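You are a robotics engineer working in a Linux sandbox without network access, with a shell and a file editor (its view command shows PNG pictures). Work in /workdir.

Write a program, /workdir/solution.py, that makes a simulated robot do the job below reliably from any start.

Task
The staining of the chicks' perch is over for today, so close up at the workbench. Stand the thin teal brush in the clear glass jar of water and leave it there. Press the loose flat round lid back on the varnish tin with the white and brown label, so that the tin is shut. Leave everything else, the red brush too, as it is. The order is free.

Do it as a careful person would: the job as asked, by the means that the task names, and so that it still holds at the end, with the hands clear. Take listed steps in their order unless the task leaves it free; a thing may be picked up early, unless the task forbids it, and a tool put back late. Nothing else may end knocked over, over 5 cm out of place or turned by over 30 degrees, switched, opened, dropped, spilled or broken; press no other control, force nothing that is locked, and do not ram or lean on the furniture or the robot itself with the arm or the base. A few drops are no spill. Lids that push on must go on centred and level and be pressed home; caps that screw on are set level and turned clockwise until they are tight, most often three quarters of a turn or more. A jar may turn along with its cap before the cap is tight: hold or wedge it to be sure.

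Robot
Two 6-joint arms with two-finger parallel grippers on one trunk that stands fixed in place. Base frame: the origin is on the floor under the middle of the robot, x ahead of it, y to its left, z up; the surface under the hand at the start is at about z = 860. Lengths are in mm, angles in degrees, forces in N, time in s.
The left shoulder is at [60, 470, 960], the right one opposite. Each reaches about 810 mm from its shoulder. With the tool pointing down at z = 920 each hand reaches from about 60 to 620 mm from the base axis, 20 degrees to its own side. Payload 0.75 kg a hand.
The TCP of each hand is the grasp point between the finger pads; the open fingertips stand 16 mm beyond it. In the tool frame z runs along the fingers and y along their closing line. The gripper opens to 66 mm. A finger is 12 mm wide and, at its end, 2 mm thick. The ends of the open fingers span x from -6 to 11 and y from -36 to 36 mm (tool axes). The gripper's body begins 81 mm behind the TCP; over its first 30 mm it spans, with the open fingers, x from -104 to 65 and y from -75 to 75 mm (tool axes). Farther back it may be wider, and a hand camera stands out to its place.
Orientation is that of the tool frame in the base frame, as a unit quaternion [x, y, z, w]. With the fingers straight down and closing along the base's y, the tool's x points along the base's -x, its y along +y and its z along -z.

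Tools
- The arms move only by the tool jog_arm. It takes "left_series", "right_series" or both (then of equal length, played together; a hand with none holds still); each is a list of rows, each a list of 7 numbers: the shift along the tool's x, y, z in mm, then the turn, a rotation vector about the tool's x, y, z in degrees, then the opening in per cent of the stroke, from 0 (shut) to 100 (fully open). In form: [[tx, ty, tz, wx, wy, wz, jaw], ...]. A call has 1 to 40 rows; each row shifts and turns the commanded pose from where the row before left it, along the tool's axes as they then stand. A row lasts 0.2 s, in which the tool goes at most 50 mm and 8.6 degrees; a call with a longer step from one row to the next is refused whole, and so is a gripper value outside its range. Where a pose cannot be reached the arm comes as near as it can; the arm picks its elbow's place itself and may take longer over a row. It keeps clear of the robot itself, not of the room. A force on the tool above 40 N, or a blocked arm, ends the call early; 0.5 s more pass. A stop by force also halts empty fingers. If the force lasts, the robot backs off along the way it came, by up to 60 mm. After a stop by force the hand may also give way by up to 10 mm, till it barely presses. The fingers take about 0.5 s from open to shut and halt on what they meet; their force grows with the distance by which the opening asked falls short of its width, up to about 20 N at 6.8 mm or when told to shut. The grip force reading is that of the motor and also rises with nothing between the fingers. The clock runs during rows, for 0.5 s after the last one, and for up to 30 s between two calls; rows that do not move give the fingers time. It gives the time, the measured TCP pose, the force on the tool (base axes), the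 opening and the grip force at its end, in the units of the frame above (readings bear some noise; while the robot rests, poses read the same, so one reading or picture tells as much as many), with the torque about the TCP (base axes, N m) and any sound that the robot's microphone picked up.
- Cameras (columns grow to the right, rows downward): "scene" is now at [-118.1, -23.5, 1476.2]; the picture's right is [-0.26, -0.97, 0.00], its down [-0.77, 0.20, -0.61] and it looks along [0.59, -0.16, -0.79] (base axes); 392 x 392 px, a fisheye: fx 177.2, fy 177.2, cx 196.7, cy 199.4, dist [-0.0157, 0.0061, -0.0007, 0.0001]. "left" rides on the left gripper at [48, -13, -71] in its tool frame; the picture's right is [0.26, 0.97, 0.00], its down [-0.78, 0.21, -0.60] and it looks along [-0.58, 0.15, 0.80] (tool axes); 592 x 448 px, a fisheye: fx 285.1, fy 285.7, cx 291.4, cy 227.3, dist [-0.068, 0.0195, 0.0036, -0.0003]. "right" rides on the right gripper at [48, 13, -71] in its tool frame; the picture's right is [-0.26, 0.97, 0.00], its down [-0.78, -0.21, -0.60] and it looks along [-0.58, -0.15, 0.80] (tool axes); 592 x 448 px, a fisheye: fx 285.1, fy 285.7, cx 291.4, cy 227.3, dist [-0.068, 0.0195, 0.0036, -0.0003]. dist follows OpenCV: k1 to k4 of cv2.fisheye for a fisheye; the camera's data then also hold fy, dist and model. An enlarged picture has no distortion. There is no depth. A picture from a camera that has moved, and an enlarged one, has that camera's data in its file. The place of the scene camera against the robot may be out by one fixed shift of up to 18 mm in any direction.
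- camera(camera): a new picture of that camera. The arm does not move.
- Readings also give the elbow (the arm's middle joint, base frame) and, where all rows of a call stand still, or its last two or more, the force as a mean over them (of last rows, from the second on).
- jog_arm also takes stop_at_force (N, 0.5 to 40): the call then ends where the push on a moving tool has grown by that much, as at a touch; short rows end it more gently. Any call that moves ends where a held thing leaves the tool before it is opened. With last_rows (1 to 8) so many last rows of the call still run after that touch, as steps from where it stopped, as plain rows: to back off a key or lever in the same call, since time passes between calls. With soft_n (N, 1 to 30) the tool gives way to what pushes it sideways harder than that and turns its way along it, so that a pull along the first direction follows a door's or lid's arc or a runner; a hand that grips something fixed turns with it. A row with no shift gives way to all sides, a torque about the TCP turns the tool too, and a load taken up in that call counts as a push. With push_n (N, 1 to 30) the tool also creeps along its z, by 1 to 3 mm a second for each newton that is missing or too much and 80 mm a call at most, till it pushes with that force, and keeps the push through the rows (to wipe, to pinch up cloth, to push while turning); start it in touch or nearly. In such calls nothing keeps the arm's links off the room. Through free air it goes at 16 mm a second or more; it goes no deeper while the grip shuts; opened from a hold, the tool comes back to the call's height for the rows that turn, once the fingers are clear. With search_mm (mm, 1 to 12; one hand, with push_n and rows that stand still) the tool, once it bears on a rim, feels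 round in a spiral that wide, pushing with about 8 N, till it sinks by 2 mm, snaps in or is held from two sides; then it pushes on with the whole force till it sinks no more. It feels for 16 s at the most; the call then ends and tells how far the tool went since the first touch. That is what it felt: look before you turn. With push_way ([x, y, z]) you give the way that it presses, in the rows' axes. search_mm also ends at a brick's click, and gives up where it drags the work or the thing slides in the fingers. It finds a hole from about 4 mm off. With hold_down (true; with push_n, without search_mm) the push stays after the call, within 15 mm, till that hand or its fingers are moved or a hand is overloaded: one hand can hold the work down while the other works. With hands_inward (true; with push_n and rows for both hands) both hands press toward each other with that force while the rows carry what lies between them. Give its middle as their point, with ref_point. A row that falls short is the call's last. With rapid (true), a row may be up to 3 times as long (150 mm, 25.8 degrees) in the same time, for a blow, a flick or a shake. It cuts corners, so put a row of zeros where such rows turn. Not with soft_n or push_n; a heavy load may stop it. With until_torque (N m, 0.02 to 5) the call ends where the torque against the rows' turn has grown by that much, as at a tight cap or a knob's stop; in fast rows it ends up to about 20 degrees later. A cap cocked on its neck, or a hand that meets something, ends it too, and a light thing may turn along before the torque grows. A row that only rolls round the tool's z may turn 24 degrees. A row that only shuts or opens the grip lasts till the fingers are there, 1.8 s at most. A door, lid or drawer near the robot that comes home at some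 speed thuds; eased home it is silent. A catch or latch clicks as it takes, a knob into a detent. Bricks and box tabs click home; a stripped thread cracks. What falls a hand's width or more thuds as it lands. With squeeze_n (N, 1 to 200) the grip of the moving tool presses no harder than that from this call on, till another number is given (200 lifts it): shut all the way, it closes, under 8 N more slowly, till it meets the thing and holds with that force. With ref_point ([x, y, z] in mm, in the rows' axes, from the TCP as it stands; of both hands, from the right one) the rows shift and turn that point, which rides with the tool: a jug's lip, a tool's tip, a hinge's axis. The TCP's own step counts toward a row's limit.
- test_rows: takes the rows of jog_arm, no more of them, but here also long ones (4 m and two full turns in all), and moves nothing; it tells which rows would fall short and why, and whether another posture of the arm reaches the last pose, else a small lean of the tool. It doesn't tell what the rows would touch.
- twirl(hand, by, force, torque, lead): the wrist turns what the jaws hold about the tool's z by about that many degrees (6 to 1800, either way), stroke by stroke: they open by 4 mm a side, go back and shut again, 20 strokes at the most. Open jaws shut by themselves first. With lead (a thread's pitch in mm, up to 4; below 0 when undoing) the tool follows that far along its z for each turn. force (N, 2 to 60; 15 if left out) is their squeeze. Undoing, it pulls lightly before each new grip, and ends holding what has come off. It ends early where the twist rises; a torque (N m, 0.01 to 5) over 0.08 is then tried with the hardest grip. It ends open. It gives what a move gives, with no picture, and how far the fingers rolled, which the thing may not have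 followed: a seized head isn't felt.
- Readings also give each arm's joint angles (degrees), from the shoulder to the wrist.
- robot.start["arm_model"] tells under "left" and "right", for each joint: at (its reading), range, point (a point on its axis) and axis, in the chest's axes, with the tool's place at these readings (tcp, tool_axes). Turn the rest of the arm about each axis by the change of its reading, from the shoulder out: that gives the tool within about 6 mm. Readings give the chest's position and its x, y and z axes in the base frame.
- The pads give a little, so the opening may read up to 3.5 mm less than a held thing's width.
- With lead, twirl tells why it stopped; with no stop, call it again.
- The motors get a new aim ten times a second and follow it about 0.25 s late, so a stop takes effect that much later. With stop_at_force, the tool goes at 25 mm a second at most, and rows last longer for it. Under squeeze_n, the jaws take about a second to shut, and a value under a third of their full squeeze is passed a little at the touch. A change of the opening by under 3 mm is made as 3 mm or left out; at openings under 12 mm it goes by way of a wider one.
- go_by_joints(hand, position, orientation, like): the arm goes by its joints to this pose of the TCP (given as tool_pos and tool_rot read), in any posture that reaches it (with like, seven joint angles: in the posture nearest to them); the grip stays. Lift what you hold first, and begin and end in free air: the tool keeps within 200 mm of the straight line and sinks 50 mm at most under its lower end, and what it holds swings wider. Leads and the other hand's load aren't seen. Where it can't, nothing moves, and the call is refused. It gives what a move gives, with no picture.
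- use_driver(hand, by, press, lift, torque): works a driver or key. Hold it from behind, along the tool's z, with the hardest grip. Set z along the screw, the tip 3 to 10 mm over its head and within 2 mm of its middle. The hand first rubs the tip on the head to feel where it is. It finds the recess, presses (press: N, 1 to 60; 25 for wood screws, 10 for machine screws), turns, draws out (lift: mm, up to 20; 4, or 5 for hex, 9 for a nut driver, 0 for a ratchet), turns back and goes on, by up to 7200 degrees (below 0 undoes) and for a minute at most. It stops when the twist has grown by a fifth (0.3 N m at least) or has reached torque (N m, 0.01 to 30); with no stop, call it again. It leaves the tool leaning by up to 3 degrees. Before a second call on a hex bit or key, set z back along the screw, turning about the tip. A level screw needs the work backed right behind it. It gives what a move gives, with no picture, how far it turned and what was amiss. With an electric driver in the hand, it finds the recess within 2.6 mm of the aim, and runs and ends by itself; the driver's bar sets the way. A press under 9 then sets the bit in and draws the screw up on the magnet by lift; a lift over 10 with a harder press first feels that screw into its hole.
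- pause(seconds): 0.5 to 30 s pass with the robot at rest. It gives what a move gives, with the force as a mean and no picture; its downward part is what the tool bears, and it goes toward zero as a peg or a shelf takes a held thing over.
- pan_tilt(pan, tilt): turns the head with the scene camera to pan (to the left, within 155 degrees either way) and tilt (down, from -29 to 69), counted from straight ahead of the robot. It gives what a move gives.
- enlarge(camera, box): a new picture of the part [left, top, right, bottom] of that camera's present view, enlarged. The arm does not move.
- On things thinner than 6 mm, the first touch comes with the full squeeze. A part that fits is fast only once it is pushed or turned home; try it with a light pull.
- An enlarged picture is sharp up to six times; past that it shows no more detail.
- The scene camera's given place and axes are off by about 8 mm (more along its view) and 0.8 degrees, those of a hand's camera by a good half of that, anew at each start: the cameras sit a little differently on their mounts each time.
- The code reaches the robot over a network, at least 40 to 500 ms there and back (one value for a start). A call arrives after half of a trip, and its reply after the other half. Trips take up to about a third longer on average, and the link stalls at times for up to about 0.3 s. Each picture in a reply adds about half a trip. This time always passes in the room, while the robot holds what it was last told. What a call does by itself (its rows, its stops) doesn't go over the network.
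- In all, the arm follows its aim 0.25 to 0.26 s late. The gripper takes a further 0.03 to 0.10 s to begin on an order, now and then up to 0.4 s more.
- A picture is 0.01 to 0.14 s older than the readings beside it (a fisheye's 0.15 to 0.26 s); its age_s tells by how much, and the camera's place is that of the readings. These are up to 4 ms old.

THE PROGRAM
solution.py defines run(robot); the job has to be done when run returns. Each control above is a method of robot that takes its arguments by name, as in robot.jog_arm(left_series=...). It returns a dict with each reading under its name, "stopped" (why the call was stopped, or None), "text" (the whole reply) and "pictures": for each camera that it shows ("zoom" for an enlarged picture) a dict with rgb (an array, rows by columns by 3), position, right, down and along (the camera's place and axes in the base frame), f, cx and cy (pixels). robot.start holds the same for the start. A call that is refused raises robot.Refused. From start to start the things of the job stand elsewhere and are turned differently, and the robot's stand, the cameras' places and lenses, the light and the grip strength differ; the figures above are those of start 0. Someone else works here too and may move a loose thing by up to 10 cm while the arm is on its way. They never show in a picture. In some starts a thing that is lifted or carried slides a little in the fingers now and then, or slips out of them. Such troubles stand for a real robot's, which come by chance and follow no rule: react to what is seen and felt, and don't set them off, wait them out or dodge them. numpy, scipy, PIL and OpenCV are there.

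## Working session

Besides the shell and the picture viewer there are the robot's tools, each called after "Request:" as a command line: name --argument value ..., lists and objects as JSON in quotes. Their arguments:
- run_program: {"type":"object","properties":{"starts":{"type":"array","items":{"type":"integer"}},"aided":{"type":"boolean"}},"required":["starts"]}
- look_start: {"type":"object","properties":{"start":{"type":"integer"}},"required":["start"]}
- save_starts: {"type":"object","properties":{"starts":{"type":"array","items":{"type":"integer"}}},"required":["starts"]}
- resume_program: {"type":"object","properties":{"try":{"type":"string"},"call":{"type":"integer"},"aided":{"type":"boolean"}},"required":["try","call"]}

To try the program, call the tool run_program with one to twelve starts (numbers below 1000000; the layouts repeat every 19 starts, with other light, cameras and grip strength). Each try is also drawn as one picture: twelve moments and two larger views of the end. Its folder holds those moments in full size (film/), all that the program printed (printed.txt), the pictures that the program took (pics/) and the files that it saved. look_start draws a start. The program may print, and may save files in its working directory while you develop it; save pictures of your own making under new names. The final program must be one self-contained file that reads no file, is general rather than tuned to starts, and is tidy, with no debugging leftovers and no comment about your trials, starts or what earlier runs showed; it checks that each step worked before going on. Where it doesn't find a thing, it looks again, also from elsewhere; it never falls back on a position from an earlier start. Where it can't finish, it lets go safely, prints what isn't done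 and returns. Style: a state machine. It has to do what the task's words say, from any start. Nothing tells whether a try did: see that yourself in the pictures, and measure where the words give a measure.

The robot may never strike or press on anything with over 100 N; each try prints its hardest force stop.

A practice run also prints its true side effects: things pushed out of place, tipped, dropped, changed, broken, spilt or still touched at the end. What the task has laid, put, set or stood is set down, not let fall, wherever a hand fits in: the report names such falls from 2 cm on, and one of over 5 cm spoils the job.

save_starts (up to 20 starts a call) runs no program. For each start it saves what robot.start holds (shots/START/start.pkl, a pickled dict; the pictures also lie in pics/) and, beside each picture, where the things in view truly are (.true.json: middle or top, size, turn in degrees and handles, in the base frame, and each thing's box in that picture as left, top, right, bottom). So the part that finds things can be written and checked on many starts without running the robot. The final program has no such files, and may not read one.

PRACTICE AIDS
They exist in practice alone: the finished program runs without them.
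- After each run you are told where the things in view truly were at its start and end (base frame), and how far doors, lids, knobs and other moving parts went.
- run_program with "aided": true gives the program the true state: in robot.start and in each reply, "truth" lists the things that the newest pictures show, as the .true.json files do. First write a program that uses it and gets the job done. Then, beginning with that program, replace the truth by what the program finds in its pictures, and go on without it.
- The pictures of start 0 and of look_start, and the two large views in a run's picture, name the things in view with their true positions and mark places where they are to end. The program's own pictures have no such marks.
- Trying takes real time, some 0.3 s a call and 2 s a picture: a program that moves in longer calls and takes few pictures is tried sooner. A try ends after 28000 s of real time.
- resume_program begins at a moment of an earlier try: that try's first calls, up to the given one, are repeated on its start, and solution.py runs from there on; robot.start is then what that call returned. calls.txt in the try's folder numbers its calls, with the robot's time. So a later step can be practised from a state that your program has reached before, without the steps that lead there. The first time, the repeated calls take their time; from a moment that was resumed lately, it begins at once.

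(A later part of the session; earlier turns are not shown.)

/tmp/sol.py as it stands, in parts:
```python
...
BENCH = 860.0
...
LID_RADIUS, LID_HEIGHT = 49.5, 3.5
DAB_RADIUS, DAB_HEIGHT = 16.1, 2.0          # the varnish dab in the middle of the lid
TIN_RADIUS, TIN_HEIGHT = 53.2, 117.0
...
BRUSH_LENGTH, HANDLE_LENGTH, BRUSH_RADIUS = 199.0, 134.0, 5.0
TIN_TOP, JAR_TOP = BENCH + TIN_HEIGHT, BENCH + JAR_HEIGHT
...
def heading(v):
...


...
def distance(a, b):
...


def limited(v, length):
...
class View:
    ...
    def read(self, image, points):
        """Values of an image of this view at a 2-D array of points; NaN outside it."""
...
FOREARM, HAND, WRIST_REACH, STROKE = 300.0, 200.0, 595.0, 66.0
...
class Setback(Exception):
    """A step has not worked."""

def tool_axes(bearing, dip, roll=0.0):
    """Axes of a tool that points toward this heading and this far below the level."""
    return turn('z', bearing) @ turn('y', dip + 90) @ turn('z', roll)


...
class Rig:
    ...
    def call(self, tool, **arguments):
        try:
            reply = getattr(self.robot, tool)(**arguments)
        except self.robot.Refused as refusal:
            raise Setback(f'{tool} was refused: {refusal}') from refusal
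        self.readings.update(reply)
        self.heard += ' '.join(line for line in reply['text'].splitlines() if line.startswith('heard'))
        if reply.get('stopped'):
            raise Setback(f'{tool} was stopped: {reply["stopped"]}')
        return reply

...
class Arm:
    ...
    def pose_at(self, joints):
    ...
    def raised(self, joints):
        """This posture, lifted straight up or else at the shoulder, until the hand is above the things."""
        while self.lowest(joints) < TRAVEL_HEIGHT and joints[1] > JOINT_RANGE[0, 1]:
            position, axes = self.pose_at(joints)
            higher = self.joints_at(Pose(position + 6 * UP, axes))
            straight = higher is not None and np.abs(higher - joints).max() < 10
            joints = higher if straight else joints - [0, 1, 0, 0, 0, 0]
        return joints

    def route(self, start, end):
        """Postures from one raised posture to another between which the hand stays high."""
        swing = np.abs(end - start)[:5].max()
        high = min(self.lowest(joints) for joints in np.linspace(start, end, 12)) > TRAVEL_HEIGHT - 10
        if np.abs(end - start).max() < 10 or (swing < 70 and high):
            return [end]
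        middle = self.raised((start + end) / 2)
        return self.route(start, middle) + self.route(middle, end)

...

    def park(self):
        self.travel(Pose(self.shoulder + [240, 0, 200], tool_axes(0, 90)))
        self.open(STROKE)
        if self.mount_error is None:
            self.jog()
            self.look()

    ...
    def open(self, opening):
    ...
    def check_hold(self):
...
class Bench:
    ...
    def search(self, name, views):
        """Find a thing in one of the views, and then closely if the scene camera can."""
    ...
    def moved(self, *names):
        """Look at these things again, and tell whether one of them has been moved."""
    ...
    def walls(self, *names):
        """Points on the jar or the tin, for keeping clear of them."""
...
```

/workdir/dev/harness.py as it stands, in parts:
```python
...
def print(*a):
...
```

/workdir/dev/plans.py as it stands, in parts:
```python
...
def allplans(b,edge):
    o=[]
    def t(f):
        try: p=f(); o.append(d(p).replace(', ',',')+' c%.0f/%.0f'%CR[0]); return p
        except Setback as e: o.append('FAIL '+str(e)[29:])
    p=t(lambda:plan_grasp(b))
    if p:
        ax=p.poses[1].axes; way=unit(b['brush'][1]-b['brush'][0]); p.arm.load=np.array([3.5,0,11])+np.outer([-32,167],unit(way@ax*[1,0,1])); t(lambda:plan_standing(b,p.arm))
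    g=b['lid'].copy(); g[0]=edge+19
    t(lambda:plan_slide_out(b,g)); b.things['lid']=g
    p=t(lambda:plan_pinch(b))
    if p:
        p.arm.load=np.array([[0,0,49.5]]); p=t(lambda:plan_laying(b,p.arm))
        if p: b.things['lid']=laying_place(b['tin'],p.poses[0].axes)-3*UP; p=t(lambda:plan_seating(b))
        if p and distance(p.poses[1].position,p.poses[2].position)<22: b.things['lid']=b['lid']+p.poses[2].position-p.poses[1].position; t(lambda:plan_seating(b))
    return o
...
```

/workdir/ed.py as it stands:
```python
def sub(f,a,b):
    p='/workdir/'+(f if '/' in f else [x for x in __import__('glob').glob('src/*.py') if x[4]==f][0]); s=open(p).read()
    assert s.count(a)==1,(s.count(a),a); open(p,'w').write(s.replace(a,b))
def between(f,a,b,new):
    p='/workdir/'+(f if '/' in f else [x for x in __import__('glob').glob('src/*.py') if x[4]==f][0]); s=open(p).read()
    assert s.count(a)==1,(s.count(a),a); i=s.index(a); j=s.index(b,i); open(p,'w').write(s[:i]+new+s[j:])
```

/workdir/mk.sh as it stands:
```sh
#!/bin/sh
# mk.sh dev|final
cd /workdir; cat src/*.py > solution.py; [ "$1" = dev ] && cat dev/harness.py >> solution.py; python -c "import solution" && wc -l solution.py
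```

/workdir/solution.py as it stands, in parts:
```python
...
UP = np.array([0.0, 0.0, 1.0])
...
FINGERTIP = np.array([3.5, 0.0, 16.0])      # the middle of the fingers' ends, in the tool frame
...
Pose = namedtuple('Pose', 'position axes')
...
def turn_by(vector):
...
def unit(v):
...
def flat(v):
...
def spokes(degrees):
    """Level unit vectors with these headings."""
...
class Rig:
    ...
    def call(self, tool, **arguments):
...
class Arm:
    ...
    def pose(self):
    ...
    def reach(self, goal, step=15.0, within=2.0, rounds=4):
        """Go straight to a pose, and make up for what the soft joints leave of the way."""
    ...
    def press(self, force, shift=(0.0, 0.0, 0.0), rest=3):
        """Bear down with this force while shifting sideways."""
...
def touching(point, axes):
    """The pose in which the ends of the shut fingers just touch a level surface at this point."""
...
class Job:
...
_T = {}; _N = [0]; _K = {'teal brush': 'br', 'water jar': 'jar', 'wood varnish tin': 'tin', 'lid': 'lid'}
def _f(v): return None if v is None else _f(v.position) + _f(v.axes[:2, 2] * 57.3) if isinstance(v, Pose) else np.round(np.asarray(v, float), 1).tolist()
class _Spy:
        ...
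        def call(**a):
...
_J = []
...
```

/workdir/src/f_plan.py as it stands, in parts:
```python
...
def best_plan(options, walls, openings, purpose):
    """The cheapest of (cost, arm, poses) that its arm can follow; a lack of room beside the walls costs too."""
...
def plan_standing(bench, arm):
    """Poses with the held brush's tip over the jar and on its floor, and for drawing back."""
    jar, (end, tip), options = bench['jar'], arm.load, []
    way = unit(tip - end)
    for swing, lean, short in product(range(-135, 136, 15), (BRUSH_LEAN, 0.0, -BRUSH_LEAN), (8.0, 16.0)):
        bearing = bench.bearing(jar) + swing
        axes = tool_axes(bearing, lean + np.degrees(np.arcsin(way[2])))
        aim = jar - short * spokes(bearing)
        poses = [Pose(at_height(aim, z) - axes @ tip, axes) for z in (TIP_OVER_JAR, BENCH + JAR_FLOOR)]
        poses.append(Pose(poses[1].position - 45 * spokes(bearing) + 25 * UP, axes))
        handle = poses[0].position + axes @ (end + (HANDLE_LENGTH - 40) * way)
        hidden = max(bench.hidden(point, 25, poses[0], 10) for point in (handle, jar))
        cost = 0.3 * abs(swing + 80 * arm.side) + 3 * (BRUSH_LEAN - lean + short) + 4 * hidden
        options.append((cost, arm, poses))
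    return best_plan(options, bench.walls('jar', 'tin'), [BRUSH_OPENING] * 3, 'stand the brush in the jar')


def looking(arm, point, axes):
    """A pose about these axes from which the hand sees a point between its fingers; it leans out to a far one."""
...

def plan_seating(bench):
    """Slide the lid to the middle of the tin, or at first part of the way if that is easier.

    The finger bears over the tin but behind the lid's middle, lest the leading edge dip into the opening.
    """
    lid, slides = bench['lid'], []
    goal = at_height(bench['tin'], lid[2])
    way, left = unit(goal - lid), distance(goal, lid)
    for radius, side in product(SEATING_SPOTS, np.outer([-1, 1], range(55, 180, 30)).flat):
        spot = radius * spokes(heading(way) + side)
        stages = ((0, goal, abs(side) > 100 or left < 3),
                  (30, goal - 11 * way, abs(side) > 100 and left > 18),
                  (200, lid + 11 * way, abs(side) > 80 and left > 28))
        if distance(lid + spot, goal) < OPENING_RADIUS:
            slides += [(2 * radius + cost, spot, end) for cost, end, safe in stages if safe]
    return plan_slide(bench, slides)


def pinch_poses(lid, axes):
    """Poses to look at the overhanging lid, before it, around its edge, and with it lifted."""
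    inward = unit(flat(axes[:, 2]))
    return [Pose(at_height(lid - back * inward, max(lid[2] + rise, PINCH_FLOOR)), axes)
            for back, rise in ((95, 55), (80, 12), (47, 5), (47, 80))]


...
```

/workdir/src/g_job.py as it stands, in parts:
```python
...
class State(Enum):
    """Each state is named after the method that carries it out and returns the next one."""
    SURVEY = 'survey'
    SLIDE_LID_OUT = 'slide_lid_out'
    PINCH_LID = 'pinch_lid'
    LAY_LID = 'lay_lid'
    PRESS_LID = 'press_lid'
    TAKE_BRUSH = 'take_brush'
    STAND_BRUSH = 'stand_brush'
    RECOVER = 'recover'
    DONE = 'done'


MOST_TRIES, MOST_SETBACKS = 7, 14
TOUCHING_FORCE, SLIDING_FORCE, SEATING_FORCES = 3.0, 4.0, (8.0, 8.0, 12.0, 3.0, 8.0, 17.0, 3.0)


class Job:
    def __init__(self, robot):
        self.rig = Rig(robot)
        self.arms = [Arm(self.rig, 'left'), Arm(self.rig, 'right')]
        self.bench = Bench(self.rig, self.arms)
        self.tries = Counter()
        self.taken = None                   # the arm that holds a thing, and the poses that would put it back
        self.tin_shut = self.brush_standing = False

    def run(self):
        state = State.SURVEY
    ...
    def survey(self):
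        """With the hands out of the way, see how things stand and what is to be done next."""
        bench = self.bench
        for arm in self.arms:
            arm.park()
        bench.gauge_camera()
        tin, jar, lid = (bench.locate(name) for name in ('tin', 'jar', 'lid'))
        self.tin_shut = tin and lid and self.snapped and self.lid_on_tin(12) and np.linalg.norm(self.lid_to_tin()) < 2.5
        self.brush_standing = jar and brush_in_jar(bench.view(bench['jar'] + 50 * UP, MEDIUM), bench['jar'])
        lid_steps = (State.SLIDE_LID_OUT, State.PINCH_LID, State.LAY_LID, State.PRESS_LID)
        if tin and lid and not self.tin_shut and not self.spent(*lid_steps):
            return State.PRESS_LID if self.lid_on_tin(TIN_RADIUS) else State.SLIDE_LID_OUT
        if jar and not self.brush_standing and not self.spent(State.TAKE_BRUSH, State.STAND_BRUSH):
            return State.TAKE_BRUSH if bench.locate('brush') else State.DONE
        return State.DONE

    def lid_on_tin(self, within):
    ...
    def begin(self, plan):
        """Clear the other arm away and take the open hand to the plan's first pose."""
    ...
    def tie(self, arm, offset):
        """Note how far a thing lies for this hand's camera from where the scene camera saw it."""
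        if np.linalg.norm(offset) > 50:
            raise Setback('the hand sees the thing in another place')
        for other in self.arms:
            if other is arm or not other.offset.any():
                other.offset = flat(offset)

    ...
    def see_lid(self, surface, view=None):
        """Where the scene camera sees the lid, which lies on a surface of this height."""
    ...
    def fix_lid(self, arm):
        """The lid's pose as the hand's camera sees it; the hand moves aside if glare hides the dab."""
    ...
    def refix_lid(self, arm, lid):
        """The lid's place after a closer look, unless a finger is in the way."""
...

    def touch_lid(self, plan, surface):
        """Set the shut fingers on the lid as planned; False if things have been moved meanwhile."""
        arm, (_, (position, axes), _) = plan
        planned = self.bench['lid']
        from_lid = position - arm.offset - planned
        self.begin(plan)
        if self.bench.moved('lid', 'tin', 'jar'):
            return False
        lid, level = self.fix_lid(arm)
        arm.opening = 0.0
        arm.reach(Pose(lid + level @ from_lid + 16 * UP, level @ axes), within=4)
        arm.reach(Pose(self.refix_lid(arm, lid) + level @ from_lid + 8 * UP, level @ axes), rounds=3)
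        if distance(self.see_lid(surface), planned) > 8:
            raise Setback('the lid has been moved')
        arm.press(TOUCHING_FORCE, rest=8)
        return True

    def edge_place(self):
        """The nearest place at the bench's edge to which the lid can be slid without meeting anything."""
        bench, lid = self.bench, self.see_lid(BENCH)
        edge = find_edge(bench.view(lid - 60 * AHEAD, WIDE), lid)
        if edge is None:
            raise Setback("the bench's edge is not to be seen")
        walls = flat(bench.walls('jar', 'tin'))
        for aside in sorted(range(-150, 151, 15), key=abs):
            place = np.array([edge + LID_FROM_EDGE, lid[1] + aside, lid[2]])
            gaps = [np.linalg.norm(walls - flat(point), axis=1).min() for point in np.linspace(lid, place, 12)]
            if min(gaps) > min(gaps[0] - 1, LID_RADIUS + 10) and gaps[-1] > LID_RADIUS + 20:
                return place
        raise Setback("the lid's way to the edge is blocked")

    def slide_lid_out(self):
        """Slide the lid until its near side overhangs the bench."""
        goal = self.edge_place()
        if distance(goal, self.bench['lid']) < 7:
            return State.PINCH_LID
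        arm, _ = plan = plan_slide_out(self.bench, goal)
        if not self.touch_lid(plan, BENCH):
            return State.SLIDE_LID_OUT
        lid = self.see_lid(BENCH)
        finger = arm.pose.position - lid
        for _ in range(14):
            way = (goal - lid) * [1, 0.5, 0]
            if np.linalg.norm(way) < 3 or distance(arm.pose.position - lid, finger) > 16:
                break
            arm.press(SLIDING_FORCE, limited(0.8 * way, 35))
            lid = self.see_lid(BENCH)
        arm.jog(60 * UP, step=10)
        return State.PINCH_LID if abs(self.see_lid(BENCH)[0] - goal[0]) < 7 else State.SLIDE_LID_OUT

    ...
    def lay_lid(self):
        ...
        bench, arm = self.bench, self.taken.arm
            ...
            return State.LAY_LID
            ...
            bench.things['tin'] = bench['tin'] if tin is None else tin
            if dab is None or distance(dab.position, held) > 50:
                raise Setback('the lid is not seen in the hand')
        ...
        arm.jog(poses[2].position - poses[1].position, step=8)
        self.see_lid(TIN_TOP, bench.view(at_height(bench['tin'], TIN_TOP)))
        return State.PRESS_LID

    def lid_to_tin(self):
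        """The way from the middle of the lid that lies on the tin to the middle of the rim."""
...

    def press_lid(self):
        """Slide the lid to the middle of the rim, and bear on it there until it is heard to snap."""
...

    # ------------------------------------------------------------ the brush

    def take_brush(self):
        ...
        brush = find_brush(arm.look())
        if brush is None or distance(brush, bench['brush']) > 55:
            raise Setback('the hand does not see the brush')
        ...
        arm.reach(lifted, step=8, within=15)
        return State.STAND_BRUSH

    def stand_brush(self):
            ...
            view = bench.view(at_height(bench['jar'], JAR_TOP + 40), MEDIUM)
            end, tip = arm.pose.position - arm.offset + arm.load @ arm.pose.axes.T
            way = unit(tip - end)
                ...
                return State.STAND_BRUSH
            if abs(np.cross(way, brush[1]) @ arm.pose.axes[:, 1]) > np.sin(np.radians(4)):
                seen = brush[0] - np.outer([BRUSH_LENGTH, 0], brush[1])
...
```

```bash
cd /workdir && cat dev/miss.py | head -30; cat > dev/seat.py <<'E'
import sys,re,ast,numpy as np,glob
for run in sys.argv[1:]:
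    L=open(f'/workdir/runs/{run}/log.txt').read().splitlines(); on=False; T={}; tin=None; out=None
    for l in L:
        for k,v in re.findall(r'(tin|lid)=(\[.*?\])',l): T[k]=np.array(eval(v))
        if l.startswith('STATE'): on='press_lid' in l; p0=None
        if not on: continue
        if 'PLAN' in l: print(l[20:])
        m=re.match(r'#(\d+) t\S+ . jog<press<\w+ (\S+) (\[.*?\]) F (\[.*?\])',l)
        if m:
            p=np.array(eval(m[3])); p0=p if p0 is None else p0
            out=f"#{m[1]} f{float(m[2]):.0f} d{(p-p0).round(1).tolist()} F{np.round(eval(m[4])).astype(int).tolist()} true{(T['lid']-T['tin'])[:2].tolist()} tin{T['tin'][:2].tolist()} y{T['lid'][3]}"+(' SNAP' if 'snap' in l else '')
        if 'find_tin [' in l: tin=np.array(eval(l[l.index('['):]))
        if 'find_dab [' in l and out:
            d=np.array(eval(l[l.index('['):]))[:3]; c=np.array([-110,0,1480]); d=c+(d-c)*(979-c[2])/(d[2]-c[2]); print(out.replace(', ',','),'see',(d-tin)[:2].round(1)); out=None
E
python dev/seat.py 029_start8 | head -70
```

```text
import sys,re; sys.path.insert(0,'dev')
from lib import *
run=sys.argv[1]
L=open(f'runs/{run}/log.txt').read().splitlines()
for l in L:
    m=re.match(r'#(\d+) pic scene .*lid_to_tin',l)
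    if m:
        d=pic(run,int(m[1])); v=d['v']; t=find_tin(v); ld=find_lid(v,TIN_TOP)
        print('(%s)'%('?' if t is None or ld is None else '%.1f,%.1f'%tuple((v.levelled(ld,TIN_TOP+2)-t)[:2])),end=' ')
    m=re.match(r'#(\d+) t\S+ . jog<press\S* (\S+) .*F \[.*, (\S+)\] w',l)
    if m: print(f'p{float(m[2]):.0f}:{float(m[3]):.0f}'+('SNAP' if 'snap' in l else ''),end=' ' if float(m[2])<20 else '\n')
 right cost/room [171.7, 1000.0] z [-3.0, 7.0, -56.8] q [58.2, 15.7, 73.9, -9.6, 62.3, 121.7] off [-3.5, -21.4, -0.0]Traceback (most recent call last):
  File "/workdir/dev/seat.py", line 12, in <module>
    out=f"#{m[1]} f{float(m[2]):.0f} d{(p-p0).round(1).tolist()} F{np.round(eval(m[4])).astype(int).tolist()} true{(T['lid']-T['tin'])[:2].tolist()} tin{T['tin'][:2].tolist()} y{T['lid'][3]}"+(' SNAP' if 'snap' in l else '')
                                                                                                                    ~~~~~~~~^~~~~~~~~
ValueError: operands could not be broadcast together with shapes (6,) (5,) 
```

```bash
cd /workdir && sed -i "s/(T\['lid'\]-T\['tin'\])\[:2\]/(T['lid'][:2]-T['tin'][:2])/" dev/seat.py; python dev/seat.py 029_start8 | head -62
```

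```text
 right cost/room [171.7, 1000.0] z [-3.0, 7.0, -56.8] q [58.2, 15.7, 73.9, -9.6, 62.3, 121.7] off [-3.5, -21.4, -0.0]
#99 f3 d[0.0,0.0,0.0] F[1,2,5] true[-21,-17] tin[443,-14] y-46 see [-21.8 -16.7]
#101 f3 d[7.0,6.1,-0.5] F[8,10,22] true[-15,-11] tin[443,-14] y-46 see [-14.9 -11.1]
#103 f3 d[10.5,9.5,-0.2] F[8,12,22] true[-12,-8] tin[443,-14] y-46 see [-11.8  -8.3]
#105 f3 d[12.4,10.7,-0.3] F[9,12,21] true[-10,-7] tin[443,-14] y-46 see [-10.   -6.8]
 right cost/room [154.4, 1000.0] z [-3.0, 7.0, -56.8] q [50.8, 9.9, 86.4, 5.4, 52.3, 32.2] off [-3.6, -14.2, 0.0]
#123 f3 d[0.0,0.0,0.0] F[6,6,9] true[-10,-7] tin[443,-14] y-46 see [-9.4 -6.8]
#125 f3 d[5.2,5.1,0.0] F[10,11,20] true[-5,-2] tin[443,-14] y-46 see [-5.5 -2.6]
#127 f3 d[8.2,7.6,0.1] F[9,10,21] true[-3,0] tin[443,-14] y-45 see [-2.7 -0.1]
#129 f8 d[9.4,8.2,0.0] F[10,11,23] true[-2,1] tin[443,-14] y-45 see [-1.8  0.7]
#131 f8 d[10.1,8.7,0.2] F[9,11,23] true[-1,1] tin[443,-14] y-45 see [-1.   1.2]
#133 f12 d[10.2,8.6,0.2] F[-1,2,16] true[-1,2] tin[443,-14] y-45 see [-0.9  1.3]
#135 f3 d[10.4,8.7,0.3] F[0,2,16] true[-1,2] tin[443,-14] y-45 see [-0.9  1.2]
#137 f8 d[10.5,8.6,0.3] F[-17,-14,1] true[0,2] tin[443,-14] y-45 see [-0.7  1.3]
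#139 f17 d[10.7,8.4,0.2] F[8,12,24] true[0,2] tin[443,-14] y-45 see [-0.4  1.4]
#141 f3 d[10.8,8.3,0.4] F[3,7,15] true[0,1] tin[443,-14] y-45 see [-0.3  1.3]
#143 f8 d[10.7,7.9,0.4] F[-14,-10,4] true[0,1] tin[443,-14] y-45 see [-0.4  1.2]
#145 f8 d[10.9,7.4,0.3] F[-9,-4,11] true[0,1] tin[443,-14] y-45 see [-0.2  0.6]
#147 f12 d[11.0,7.2,0.3] F[-8,-2,13] true[0,1] tin[443,-14] y-45 see [-0.2  0.6]
#149 f3 d[11.0,7.0,0.3] F[-15,-9,8] true[0,0] tin[443,-14] y-45 see [-0.1  0.4]
#151 f8 d[10.9,6.5,0.4] F[-14,-8,8] true[0,0] tin[443,-14] y-45 see [-0.1  0.4]
#153 f17 d[11.1,6.3,0.3] F[1,7,26] true[0,0] tin[443,-14] y-45 see [0.1 0.1]
#155 f3 d[11.2,6.3,0.4] F[-14,-9,9] true[0,0] tin[443,-14] y-45 see [ 0.2 -0. ]
#157 f8 d[11.3,6.2,0.4] F[-14,-9,8] true[0,0] tin[443,-14] y-45 see [ 0.2 -0. ]
#159 f8 d[11.4,6.0,0.4] F[-13,-10,8] true[0,0] tin[443,-14] y-45 see [ 0.3 -0.2]
#161 f12 d[11.5,5.8,0.3] F[-13,-9,13] true[1,-1] tin[443,-14] y-45 see [ 0.3 -0.3]
#163 f3 d[11.6,5.7,0.3] F[-8,-5,14] true[1,-1] tin[443,-14] y-45 see [ 0.5 -0.5]
 right cost/room [158.5, 1000.0] z [-3.0, 7.0, -56.8] q [51.3, 11.9, 83.5, 2.4, 52.3, 49.2] off [0.6, -18.3, 0.0]
#186 f3 d[0.0,0.0,0.0] F[6,6,9] true[2,-5] tin[443,-14] y-45 see [ 2.2 -4.8]
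#188 f3 d[0.6,1.1,-0.2] F[10,7,13] true[3,-4] tin[443,-14] y-45 see [ 2.5 -3.9]
#190 f3 d[0.2,1.8,-0.1] F[13,10,17] true[2,-3] tin[443,-14] y-45 see [ 2.1 -3. ]
#192 f8 d[0.4,3.7,-0.2] F[14,9,20] true[3,-1] tin[443,-14] y-45 see [ 2.3 -1.2]
#194 f8 d[0.1,3.8,0.0] F[6,2,12] true[3,-1] tin[443,-14] y-45 see [ 2.4 -0.9]
#196 f12 d[0.0,3.9,-0.1] F[15,10,20] true[3,-1] tin[443,-14] y-45 see [ 2.3 -0.9]
#198 f3 d[-5.7,6.5,0.1] F[-11,-15,0] true[-2,1] tin[443,-14] y-45 see [-2.7  1.4]
#200 f8 d[-5.5,6.8,-0.1] F[1,-2,13] true[-2,2] tin[443,-14] y-45 see [-2.6  1.6]
#202 f17 d[-5.2,6.9,-0.2] F[8,7,26] true[-2,2] tin[443,-14] y-45 see [-2.5  2.1]
#204 f3 d[-5.0,7.2,-0.1] F[0,0,14] true[-2,2] tin[443,-14] y-45 see [-2.5  2.4]
#206 f8 d[-4.7,7.3,-0.1] F[9,11,22] true[-2,3] tin[443,-14] y-44 see [-2.5  2.4]
#208 f8 d[-4.4,7.5,-0.1] F[8,10,24] true[-2,3] tin[443,-14] y-44 see [-2.3  2.6]
#210 f12 d[-4.2,7.5,0.0] F[-1,3,16] true[-2,3] tin[443,-14] y-44 see [-1.9  2.8]
#212 f3 d[-4.0,7.2,0.2] F[-5,0,10] true[-1,3] tin[443,-14] y-44 see [-1.9  2.6]
#214 f8 d[-3.7,7.0,0.0] F[-4,3,11] true[-1,2] tin[443,-14] y-44 see [-1.8  2.4]
#216 f17 d[-3.6,6.6,0.0] F[8,15,25] true[-1,2] tin[443,-14] y-44 see [-1.7  2.3]
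#218 f3 d[-3.0,5.4,-0.1] F[-1,5,16] true[-1,1] tin[443,-14] y-44 see [-1.4  1.2]
#220 f8 d[-2.8,5.2,-0.1] F[-11,-4,10] true[-1,1] tin[443,-14] y-44 see [-1.3  1. ]
#222 f8 d[-2.6,4.7,0.1] F[-17,-10,5] true[-2,1] tin[444,-14] y-44 see [-1.2  0.8]
#224 f12 d[-2.3,4.4,-0.1] F[-14,-6,12] true[-1,0] tin[444,-14] y-44 see [-0.8  0.4]
#226 f3 d[-2.0,4.1,0.0] F[-16,-8,9] true[-1,0] tin[444,-14] y-43 see [-0.6  0.3]
 right cost/room [161.0, 1000.0] z [-3.0, 7.0, -56.8] q [48.7, 11.7, 84.0, 6.1, 53.1, 29.8] off [-0.2, -18.6, 0.0]
#249 f3 d[0.0,0.0,0.0] F[18,19,10] true[5,-6] tin[444,-14] y-43 see [ 6.2 -6.1]
#251 f3 d[-1.1,1.6,0.1] F[19,15,9] true[4,-5] tin[444,-14] y-43 see [ 5.2 -4.7]
#253 f3 d[-3.1,2.9,0.2] F[11,7,5] true[3,-4] tin[444,-14] y-43 see [ 3.6 -3.3]
#255 f3 d[-6.3,5.3,0.1] F[-5,-6,-2] true[1,-2] tin[444,-14] y-44 see [ 1.5 -1.7]
#257 f8 d[-8.9,7.5,-0.1] F[14,11,16] true[-2,0] tin[444,-14] y-44 see [-1.1  0.2]
#259 f8 d[-9.0,7.6,0.1] F[-5,-9,3] true[-1,0] tin[444,-14] y-44 see [-1.1  0.4]
#261 f12 d[-9.0,7.7,0.0] F[4,3,16] true[-1,0] tin[444,-14] y-44 see [-1.3  0.6]
#263 f3 d[-8.9,7.9,0.0] F[8,6,19] true[-1,1] tin[444,-14] y-44 see [-1.3  0.8]
#265 f8 d[-8.8,8.0,0.0] F[10,9,22] true[-1,1] tin[444,-14] y-44 see [-1.1  0.9]
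#267 f17 d[-8.6,8.2,0.1] F[8,9,22] true[-1,1] tin[444,-14] y-44 see [-0.8  1.2]
#269 f3 d[-8.5,8.3,0.2] F[5,5,16] true[-1,1] tin[444,-14] y-44 see [-0.7  1.3]
#271 f8 d[-8.3,8.4,0.1] F[9,10,22] true[-1,1] tin[444,-14] y-44 see [-0.8  1.4]
```

```bash
cd /workdir && for r in 028_start0 028_start4 029_start1 029_start5 029_start9 029_start12; do python dev/seat.py $r > /tmp/o.txt; echo $r $(wc -l < /tmp/o.txt); tail -4 /tmp/o.txt | cut -c1-90; grep snap runs/$r/log.txt | cut -c1-60; done; python dev/seat.py 029_start8 | tail -n +63 | grep -B1 -A1 'cost/room' | cut -c1-100; python show.py 5 240 029_start8:154,227 029_start9:$(grep -B3 snap runs/029_start9/log.txt | grep -o '^#[0-9]* pic' | tr -dc 0-9) 029_start5:$(grep -B3 snap runs/029_start5/log.txt | grep -o '^#[0-9]* pic' | tr -dc 0-9) 029_start1:$(grep -B3 snap runs/029_start1/log.txt | grep -o '^#[0-9]* pic' | tr -dc 0-9)
```

```text
028_start0 6
#104 f3 d[10.6,2.9,-0.5] F[-7,-4,10] true[-25,-5] tin[408,-257] y-81 see [-25.5  -5. ]
#106 f3 d[24.4,6.9,-0.6] F[-12,-4,18] true[-12,-1] tin[408,-257] y-80 see [-10.9  -1.2]
#108 f3 d[31.6,8.3,-0.7] F[-12,-2,15] true[-5,1] tin[408,-257] y-80 see [-5.3  0.6]
#110 f3 d[36.4,7.7,0.1] F[-14,-6,11] true[0,0] tin[408,-257] y-80 SNAP see [ 0.3 -0.2]
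#110 t107.5 r jog<press<press_lid 3.0 [411.8, -277.8, 997.2]
028_start4 6
#108 f3 d[10.9,5.3,0.0] F[-6,-3,13] true[-17,-5] tin[431,-200] y-72 see [-17.3  -5.2]
#110 f3 d[21.5,11.1,-0.6] F[-5,-1,19] true[-7,1] tin[431,-200] y-72 see [-7.4  0.5]
#112 f3 d[25.5,11.7,-0.3] F[-10,-4,14] true[-3,1] tin[431,-200] y-72 see [-3.3  1.6]
#114 f8 d[27.9,10.9,-0.2] F[-6,-1,23] true[0,1] tin[431,-200] y-72 SNAP see [-1.3  1. ]
#114 t110.7 r jog<press<press_lid 8.0 [435.0, -224.0, 996.6]
029_start1 8
#122 f3 d[22.3,-16.6,0.1] F[9,-13,24] true[-8,4] tin[409,37] y-132 see [-8.8  4.3]
#124 f3 d[26.8,-20.0,0.1] F[4,-8,21] true[-3,1] tin[409,37] y-132 see [-4.   1.2]
#126 f3 d[29.0,-21.3,0.2] F[2,-7,18] true[-1,0] tin[409,37] y-132 see [-2.1 -0.1]
#128 f8 d[30.6,-21.3,0.6] F[8,-12,26] true[0,0] tin[409,37] y-133 SNAP see [0.5 0.2]
#128 t125.3 l jog<press<press_lid 8.0 [421.6, 44.3, 997.6] F
029_start5 7
#99 f3 d[17.4,6.0,-0.4] F[1,2,16] true[-16,-3] tin[492,-177] y-67 see [-15.8  -3.1]
#101 f3 d[25.6,8.7,-0.5] F[2,3,20] true[-8,-1] tin[492,-177] y-67 see [-8.2 -0.5]
#103 f3 d[31.3,10.0,-0.5] F[1,3,18] true[-2,1] tin[492,-177] y-67 see [-2.8  0.9]
#105 f8 d[33.0,9.5,-0.5] F[5,5,24] true[-1,0] tin[492,-177] y-67 SNAP see [-0.5  0.2]
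#105 t136.0 r jog<press<press_lid 8.0 [490.7, -199.3, 996.3]
029_start9 7
#100 f3 d[16.2,6.2,-0.4] F[-1,0,16] true[-13,-3] tin[465,-148] y-69 see [-13.6  -2.6]
#102 f3 d[24.6,9.6,-0.6] F[2,6,23] true[-5,1] tin[465,-148] y-69 see [-5.9  1.1]
#104 f3 d[27.0,10.0,-0.5] F[-6,-1,15] true[-3,1] tin[465,-148] y-69 see [-3.5  1.3]
#106 f8 d[29.8,8.8,0.0] F[-7,-1,20] true[0,0] tin[465,-148] y-69 SNAP see [-1.   0.6]
#106 t114.3 r jog<press<press_lid 8.0 [461.8, -174.5, 997.6]
029_start12 10
#123 f3 d[6.4,2.5,0.0] F[9,8,14] true[-12,-1] tin[510,-186] y-70 see [-10.4  -1.2]
#125 f3 d[12.7,4.5,-0.1] F[8,7,18] true[-6,1] tin[510,-186] y-69 see [-6.3  0.8]
#127 f3 d[16.0,4.9,-0.1] F[12,11,23] true[-3,2] tin[510,-186] y-69 see [-3.   1.7]
#129 f8 d[18.2,4.3,0.0] F[9,8,25] true[-1,1] tin[510,-186] y-69 SNAP see [-1.2  1.4]
#129 t126.2 r jog<press<press_lid 8.0 [511.8, -208.6, 996.8]
#289 f12 d[-7.8,6.7,0.2] F[7,12,24] true[-1,0] tin[444,-14] y-43 see [-0.2  0.3]
 right cost/room [154.9, 1000.0] z [-3.0, 7.0, -56.8] q [49.2, 11.7, 84.0, 6.1, 53.1, 30.4] off [0.9
#316 f3 d[0.0,0.0,0.0] F[21,20,10] true[0,-3] tin[444,-14] y-43 see [ 0.8 -3. ]
--
#330 f3 d[0.9,7.6,0.1] F[-3,-10,12] true[0,-3] tin[445,-11] y-43 see [ 0.9 -2.8]
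 right cost/room [171.4, 1000.0] z [-3.0, 7.0, -56.8] q [51.6, 12.8, 82.3, 2.4, 52.6, 49.2] off [0.7
#352 f3 d[0.0,0.0,0.0] F[18,20,11] true[0,-3] tin[445,-11] y-43 see [ 0.6 -3. ]
--
#368 f8 d[2.0,8.7,-0.2] F[10,4,24] true[1,-3] tin[446,-6] y-43 see [ 0.8 -3.1]
 right cost/room [192.9, 1000.0] z [-3.0, -7.0, -56.8] q [45.1, 15.4, 77.8, 4.5, 54.5, -77.6] off [-
#390 f3 d[0.0,0.0,0.0] F[19,20,10] true[1,-3] tin[446,-6] y-44 see [ 0.7 -3. ]
```

View /workdir/v/a.png

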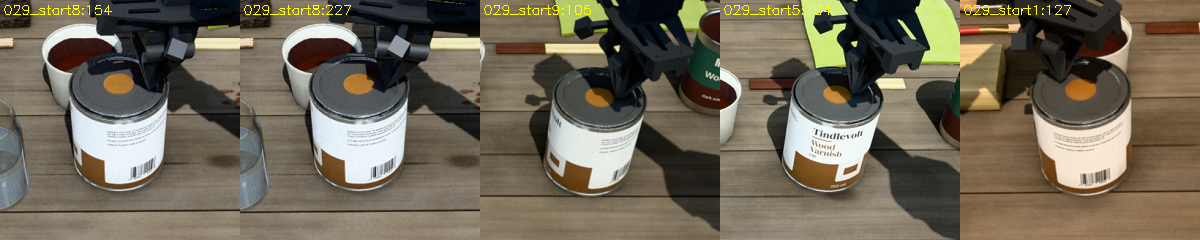

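```bash
cd /workdir && cat > dev/x3.py <<'E'

def run(robot):
    J = Job(_Spy(robot)); _J.append(J); arm = J.arms[1]; arm.opening = 0.
    J.rig.call('camera', camera='scene')
    def off(): return (np.array(_T['lid'][:2]) - _T['tin'][:2]).tolist()
    def go(p):
        J.rig.call('go_by_joints', hand='right', position=p.position.tolist(), orientation=Rotation.from_matrix(p.axes).as_quat().tolist(), like=list(J.rig.readings['right_joint angles']))
    p0, ax = arm.pose; o = [off()]
    go(Pose(p0 + [-3, -3, 25], ax)); o += ['lift', off(), (arm.pose.position - p0).round().tolist()]
    centre = np.array(_T['lid'][:3], float) + [-5, 3, 1.5]
    o += ['spot', _f(p0 + ax @ FINGERTIP - centre)]
    ax = turn_by(15 * unit(np.cross(flat(centre - arm.shoulder), UP))) @ ax
    for r in (26, 18, 8):
        g = touching(centre + r * spokes(-110), ax)
        arm.reach(Pose(g.position + 25 * UP, ax), within=4); arm.reach(Pose(g.position + 8 * UP, ax))
        for f in (3, 8, 14, 20):
            arm.press(f, rest=8 if f == 3 else 4); o += [f'r{r}f{f}', off(), round(J.rig.readings['right_ft_force'][2])]
            if J.snapped: break
        if J.snapped: o += ['SNAP']; break
        go(Pose(arm.pose.position + 25 * UP, ax)); o += ['lift', off()]
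    _b.print(*o)
E
./mk.sh dev && cat dev/x3.py >> solution.py
```

```text
1327 solution.py
```

Request:
resume_program --try "029_start8" --call 141 --aided true

```text
start 8: the program ran to its end; ended at 145 s after 9 calls; force stops 0; side effects: varnish/cap is still touched; picture: runs/030_start8/film.png
truly, at the start (base frame, mm): teal brush middle [344.0, 323.0, 865.0], turned -15.0 degrees; water jar middle [399.0, 130.0, 915.0], turned -8.0 degrees; wood varnish tin middle [443.0, -14.0, 918.0], turned -177.0 degrees; open stain tin middle [550.0, -340.0, 918.0], turned -90.0 degrees; lid middle [290.0, -40.0, 862.0], turned -90.0 degrees; stain cup middle [560.0, 30.0, 896.0], turned -90.0 degrees
truly, at the end (base frame, mm): teal brush middle [344.0, 323.0, 865.0], turned -15.0 degrees; water jar middle [399.0, 130.0, 915.0], turned -8.0 degrees; wood varnish tin middle [443.0, -14.0, 918.0], turned -177.0 degrees; lid middle [443.0, -14.0, 979.0], turned -45.0 degrees; stain cup middle [560.0, 30.0, 896.0], turned -90.0 degrees; right bench drawer middle [416.0, -90.0, 730.0], slid to 0.0 (shut 0.0, open 330.0); stirring stick middle [655.0, -155.0, 862.0], turned 0.0 degrees; open stain tin middle [550.0, -340.0, 918.0], turned -90.0 degrees; short perch rail middle [535.0, 460.0, 879.0], turned -89.0 degrees; red brush middle [650.0, 230.0, 865.0], turned -86.0 degrees; wide paint brush middle [715.0, 220.0, 868.0], turned -87.0 degrees
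truly, parts that move: middle bench drawer slides from 0 (shut) to 330 (open) mm: 0 at the start, 0 to 0 on the way, 0 at the end; right bench drawer slides from 0 (shut) to 330 (open) mm: 0 at the start, 0 to 0 on the way, 0 at the end
[0, 1] lift [0, 0] [-2.0, -4.0, 15.0] spot [-4.1, -29.8, 3.5] r26f3 [0, 0] 2 SNAP
```

```bash
cd /workdir
cat > dev/drop.py <<'E'
import sys,re,glob,numpy as np
for r in sorted(f for g in sys.argv[1:] for f in glob.glob(f'/workdir/runs/{g}*/log.txt')):
    T={}; o=[]
    for l in open(r):
        for k,v in re.findall(r'(br|jar)=(\[.*?\])',l): T[k]=np.array(eval(v))
        if 'find_jar [' in l: J=np.array(eval(l[l.index('['):]))
        def tip():
            b=T['br']; t=np.radians(b[4]); return b[:2]+99*np.cos(t)*np.array([np.cos(np.radians(b[3])),np.sin(np.radians(b[3]))])-T['jar'][:2]
        if 'find_held_brush [' in l:
            s=np.array(eval(l[l.index('['):])[0]); o=['err',(s[:2]-J[:2]-tip()).round().astype(int).tolist(),round(s[2]-5-T['br'][5])]
        m=re.search(r'reach<stand_brush .*F \[.*, (\S+)\] w',l)
        if m and o: o+=[f"z{T['br'][5]-864}/F{float(m[1]):.0f}"]
        if 'open<stand_brush' in l: print(r[14:-8],*o,'tip',last.round().astype(int).tolist(),lt); o=[]
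        if 'br' in T and 'jar' in T: last=tip(); lt=T['br'][4]
E
python dev/drop.py 025 028 029
```

```text
025_start0 err [-11, 0] 3 z12/F6 z1/F9 tip [13, 6] 84
025_start1 err [-5, 1] 2 z4/F7 z0/F6 tip [12, 6] 80
025_start4 err [-1, 0] -3 z4/F4 tip [6, 1] 85
025_start6 err [-10, -1] 2 z0/F7 z0/F10 tip [18, 7] 79
025_start7 err [-4, 16] 2 z20/F5 z1/F6 tip [6, -12] 95
025_start8 err [-13, -3] 5 z1/F7 z0/F10 tip [22, 8] 82
025_start9 err [-2, -1] -2 z5/F4 z0/F7 tip [5, 9] 81
028_start0 err [-11, -2] 2 z16/F6 z1/F8 tip [14, 8] 84
028_start1 err [-10, 0] 4 z5/F8 z0/F11 tip [15, 11] 83
028_start4 err [-2, 1] -2 z16/F6 z1/F5 tip [7, 3] 85
028_start5 err [-12, -3] 7 z0/F14 z0/F15 tip [12, 16] 80
028_start8 err [-8, -3] 0 z1/F5 tip [11, 7] 82
028_start9 err [-3, 0] -1 z4/F4 z0/F7 tip [5, 8] 81
029_start1 err [-19, -6] 8 z0/F12 z0/F20 tip [26, 8] 80
029_start12 err [0, 1] -5 z5/F6 tip [3, 7] 78
029_start5 err [-11, -3] 6 z0/F12 z0/F16 tip [15, 18] 80
029_start8 err [-8, -2] 1 z0/F8 tip [12, 9] 81
029_start9 err [-3, 0] -2 z1/F5 tip [5, 8] 81
```

```bash
cd /workdir && cat > /tmp/e.py <<'E'
import sys; sys.path.insert(0,'/workdir')
from ed import *
sub('d','''def tool_axes(''','''class Refusal(Setback):
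    """The robot has not taken a call."""


def tool_axes(''')
sub('d',"raise Setback(f'{tool} was refused","raise Refusal(f'{tool} was refused")
between('d',"                position, axes = self.pose_at(joints)\n                self.rig.call('go_by_joints'","    def park",'''                self.swing(joints)

    def swing(self, joints):
        """Go to a nearby posture by the joints, or else in a straight line."""
        pose = self.pose_at(joints)
        try:
            self.rig.call('go_by_joints', hand=self.name, position=pose.position.tolist(),
                          orientation=Rotation.from_matrix(pose.axes).as_quat().tolist(),
                          like=np.insert(joints, 2, 0.0).tolist())
        except Refusal:
            self.reach(pose, within=15, rounds=2)
        self.check_hold()

    def lift_off(self):
        """Take the fingers off a thing by the shoulder alone, so that no sideways strain drags it along."""
        self.swing(self.joints - [0, 5, 0, 0, 0, 0])

''')
sub('d',"""        swing = np.abs(end - start)[:5].max()
""","""        widest = np.abs(end - start)[:5].max()
""")
sub('d',"(swing < 70 and high)","(widest < 70 and high)")
sub('f','''def pinch_poses''','''def plan_press(bench):
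    """Poses to look at the centred lid and to touch its middle; leaning fingers do not drag it away again."""
    lid, options = bench['lid'], []
    for arm, dip in product(bench.arms, (74, 66, 58)):
        axes = tool_axes(heading(lid - arm.shoulder), dip)
        poses = [looking(arm, lid, axes), touching(lid + (LID_HEIGHT - DAB_HEIGHT) * UP, axes)]
        options.append((distance(arm.shoulder, lid) - dip, arm, poses))
    return best_plan(options, bench.walls('jar'), (STROKE, 0), 'press the lid')


def pinch_poses''')
sub('f',"axes = tool_axes(bearing, lean + np.degrees(np.arcsin(way[2])))","axes = tool_axes(bearing, lean + np.degrees(np.arcsin(way[2])), -heading(way))")
between('g','    def touch_lid','    def edge_place','''    def poise_over_lid(self, plan):
        """Bring the shut fingers just over the lid as planned; False if things have been moved meanwhile."""
        arm, (position, axes) = plan.arm, plan.poses[1]
        from_lid = position - arm.offset - self.bench['lid']
        self.begin(plan)
        if self.bench.moved('lid', 'tin', 'jar'):
            return False
        lid, level = self.fix_lid(arm)
        arm.opening = 0.0
        arm.reach(Pose(lid + level @ from_lid + 16 * UP, level @ axes), within=4)
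        arm.reach(Pose(self.refix_lid(arm, lid) + level @ from_lid + 8 * UP, level @ axes), rounds=3)
        return True

    def touch_lid(self, arm, surface):
        """Set the poised fingers on the lid, and tell where they then are from its middle."""
        planned = self.bench['lid']
        if distance(self.see_lid(surface), planned) > 8:
            raise Setback('the lid has been moved')
        arm.press(TOUCHING_FORCE, rest=8)
        return arm.pose.position - self.see_lid(surface)

''')
sub('g','''        if not self.touch_lid(plan, BENCH):
            return State.SLIDE_LID_OUT
        lid = self.see_lid(BENCH)
        finger = arm.pose.position - lid
''','''        if not self.poise_over_lid(plan):
            return State.SLIDE_LID_OUT
        finger, lid = self.touch_lid(arm, BENCH), self.bench['lid']
''')
between('g','    def press_lid','    # ------------------------------------------------------------ the brush','''    def centre_lid(self):
        """Slide the lid to the middle of the rim, where it may already snap under the finger."""
        bench, way = self.bench, self.lid_to_tin()
        self.rig.heard = ''
        if np.linalg.norm(way) < CENTRED and self.tries[State.PRESS_LID] % 2 == 0:
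            return State.PRESS_LID
        arm, (_, start, end) = plan = plan_centring(bench)
        rest = way - (end.position - start.position)
        if not self.poise_over_lid(plan):
            return State.SURVEY
        finger, way, tin = self.touch_lid(arm, TIN_TOP), self.lid_to_tin(), bench['tin']
        for _ in range(14):
            astray = distance(bench['tin'], tin) > 3 or distance(arm.pose.position - bench['lid'], finger) > 9
            if self.snapped or astray or distance(way, rest) < np.clip(np.linalg.norm(rest), CENTRED - 0.5, 3):
                break
            arm.press(SEATING_FORCE if np.linalg.norm(way) < 4 else TOUCHING_FORCE, limited(0.7 * (way - rest), 10))
            way = self.lid_to_tin()
        arm.lift_off()
        return State.PRESS_LID if np.linalg.norm(self.lid_to_tin()) < CENTRED + 1 else State.CENTRE_LID

    def press_lid(self):
        """Press on the middle of the lid, ever harder, until it has been heard to snap."""
        arm, _ = plan = plan_press(self.bench)
        if not self.poise_over_lid(plan):
            return State.SURVEY
        arm.press(TOUCHING_FORCE, rest=8)
        for force in PRESSING_FORCES:
            arm.press(force, rest=5)
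            if self.snapped:
                break
        arm.lift_off()
        return State.SURVEY

''')
sub('g',"    PRESS_LID = 'press_lid'\n","    CENTRE_LID = 'centre_lid'\n    PRESS_LID = 'press_lid'\n")
between('g',"TOUCHING_FORCE, SLIDING_FORCE,","\n\nclass Job","""TOUCHING_FORCE, SLIDING_FORCE, SEATING_FORCE, PRESSING_FORCES = 3.0, 4.0, 8.0, (10.0, 16.0, 22.0)
CENTRED = 2.0                               # from the middle of the lid to that of the rim
""")
sub('g',"State.LAY_LID, State.PRESS_LID)","State.LAY_LID, State.CENTRE_LID, State.PRESS_LID)")
sub('g',"return State.PRESS_LID if self.lid_on_tin(TIN_RADIUS)","return State.CENTRE_LID if self.lid_on_tin(TIN_RADIUS)")
sub('g',"TIN_TOP)))\n        return State.PRESS_LID","TIN_TOP)))\n        return State.CENTRE_LID")
sub('f',"def plan_seating","def plan_centring")
sub('g',"np.linalg.norm(offset) > 50","np.linalg.norm(offset) > 70")
sub('g',"distance(dab.position, held) > 50","distance(dab.position, held) > 70")
sub('g',"distance(brush, bench['brush']) > 55","distance(brush, bench['brush']) > 70")
between('g',"            if abs(np.cross(way, brush[1])","                return State.STAND_BRUSH\n            miss","""            if way @ brush[1] < np.cos(np.radians(6)):
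                seen = brush[0] - np.outer([BRUSH_LENGTH, 0], brush[1])
                arm.load = (seen + arm.offset + SAG * UP - arm.pose.position) @ arm.pose.axes
""")
sub('g',"end, tip = arm.pose.position - arm.offset + arm.load","end, tip = arm.pose.position - arm.offset - SAG * UP + arm.load")
sub('g',"CENTRED = 2.0 ","SAG = 13.0                                  # the hanging brush is this much lower than the readings tell\nCENTRED = 2.0 ")
E
python /tmp/e.py; sed -i 's/plan_seating/plan_centring/g' dev/plans.py; sed -i "s/on='press_lid' in l/on='press_lid' in l or 'centre' in l/" dev/seat.py; ./mk.sh dev
```

```text
1371 solution.py
```

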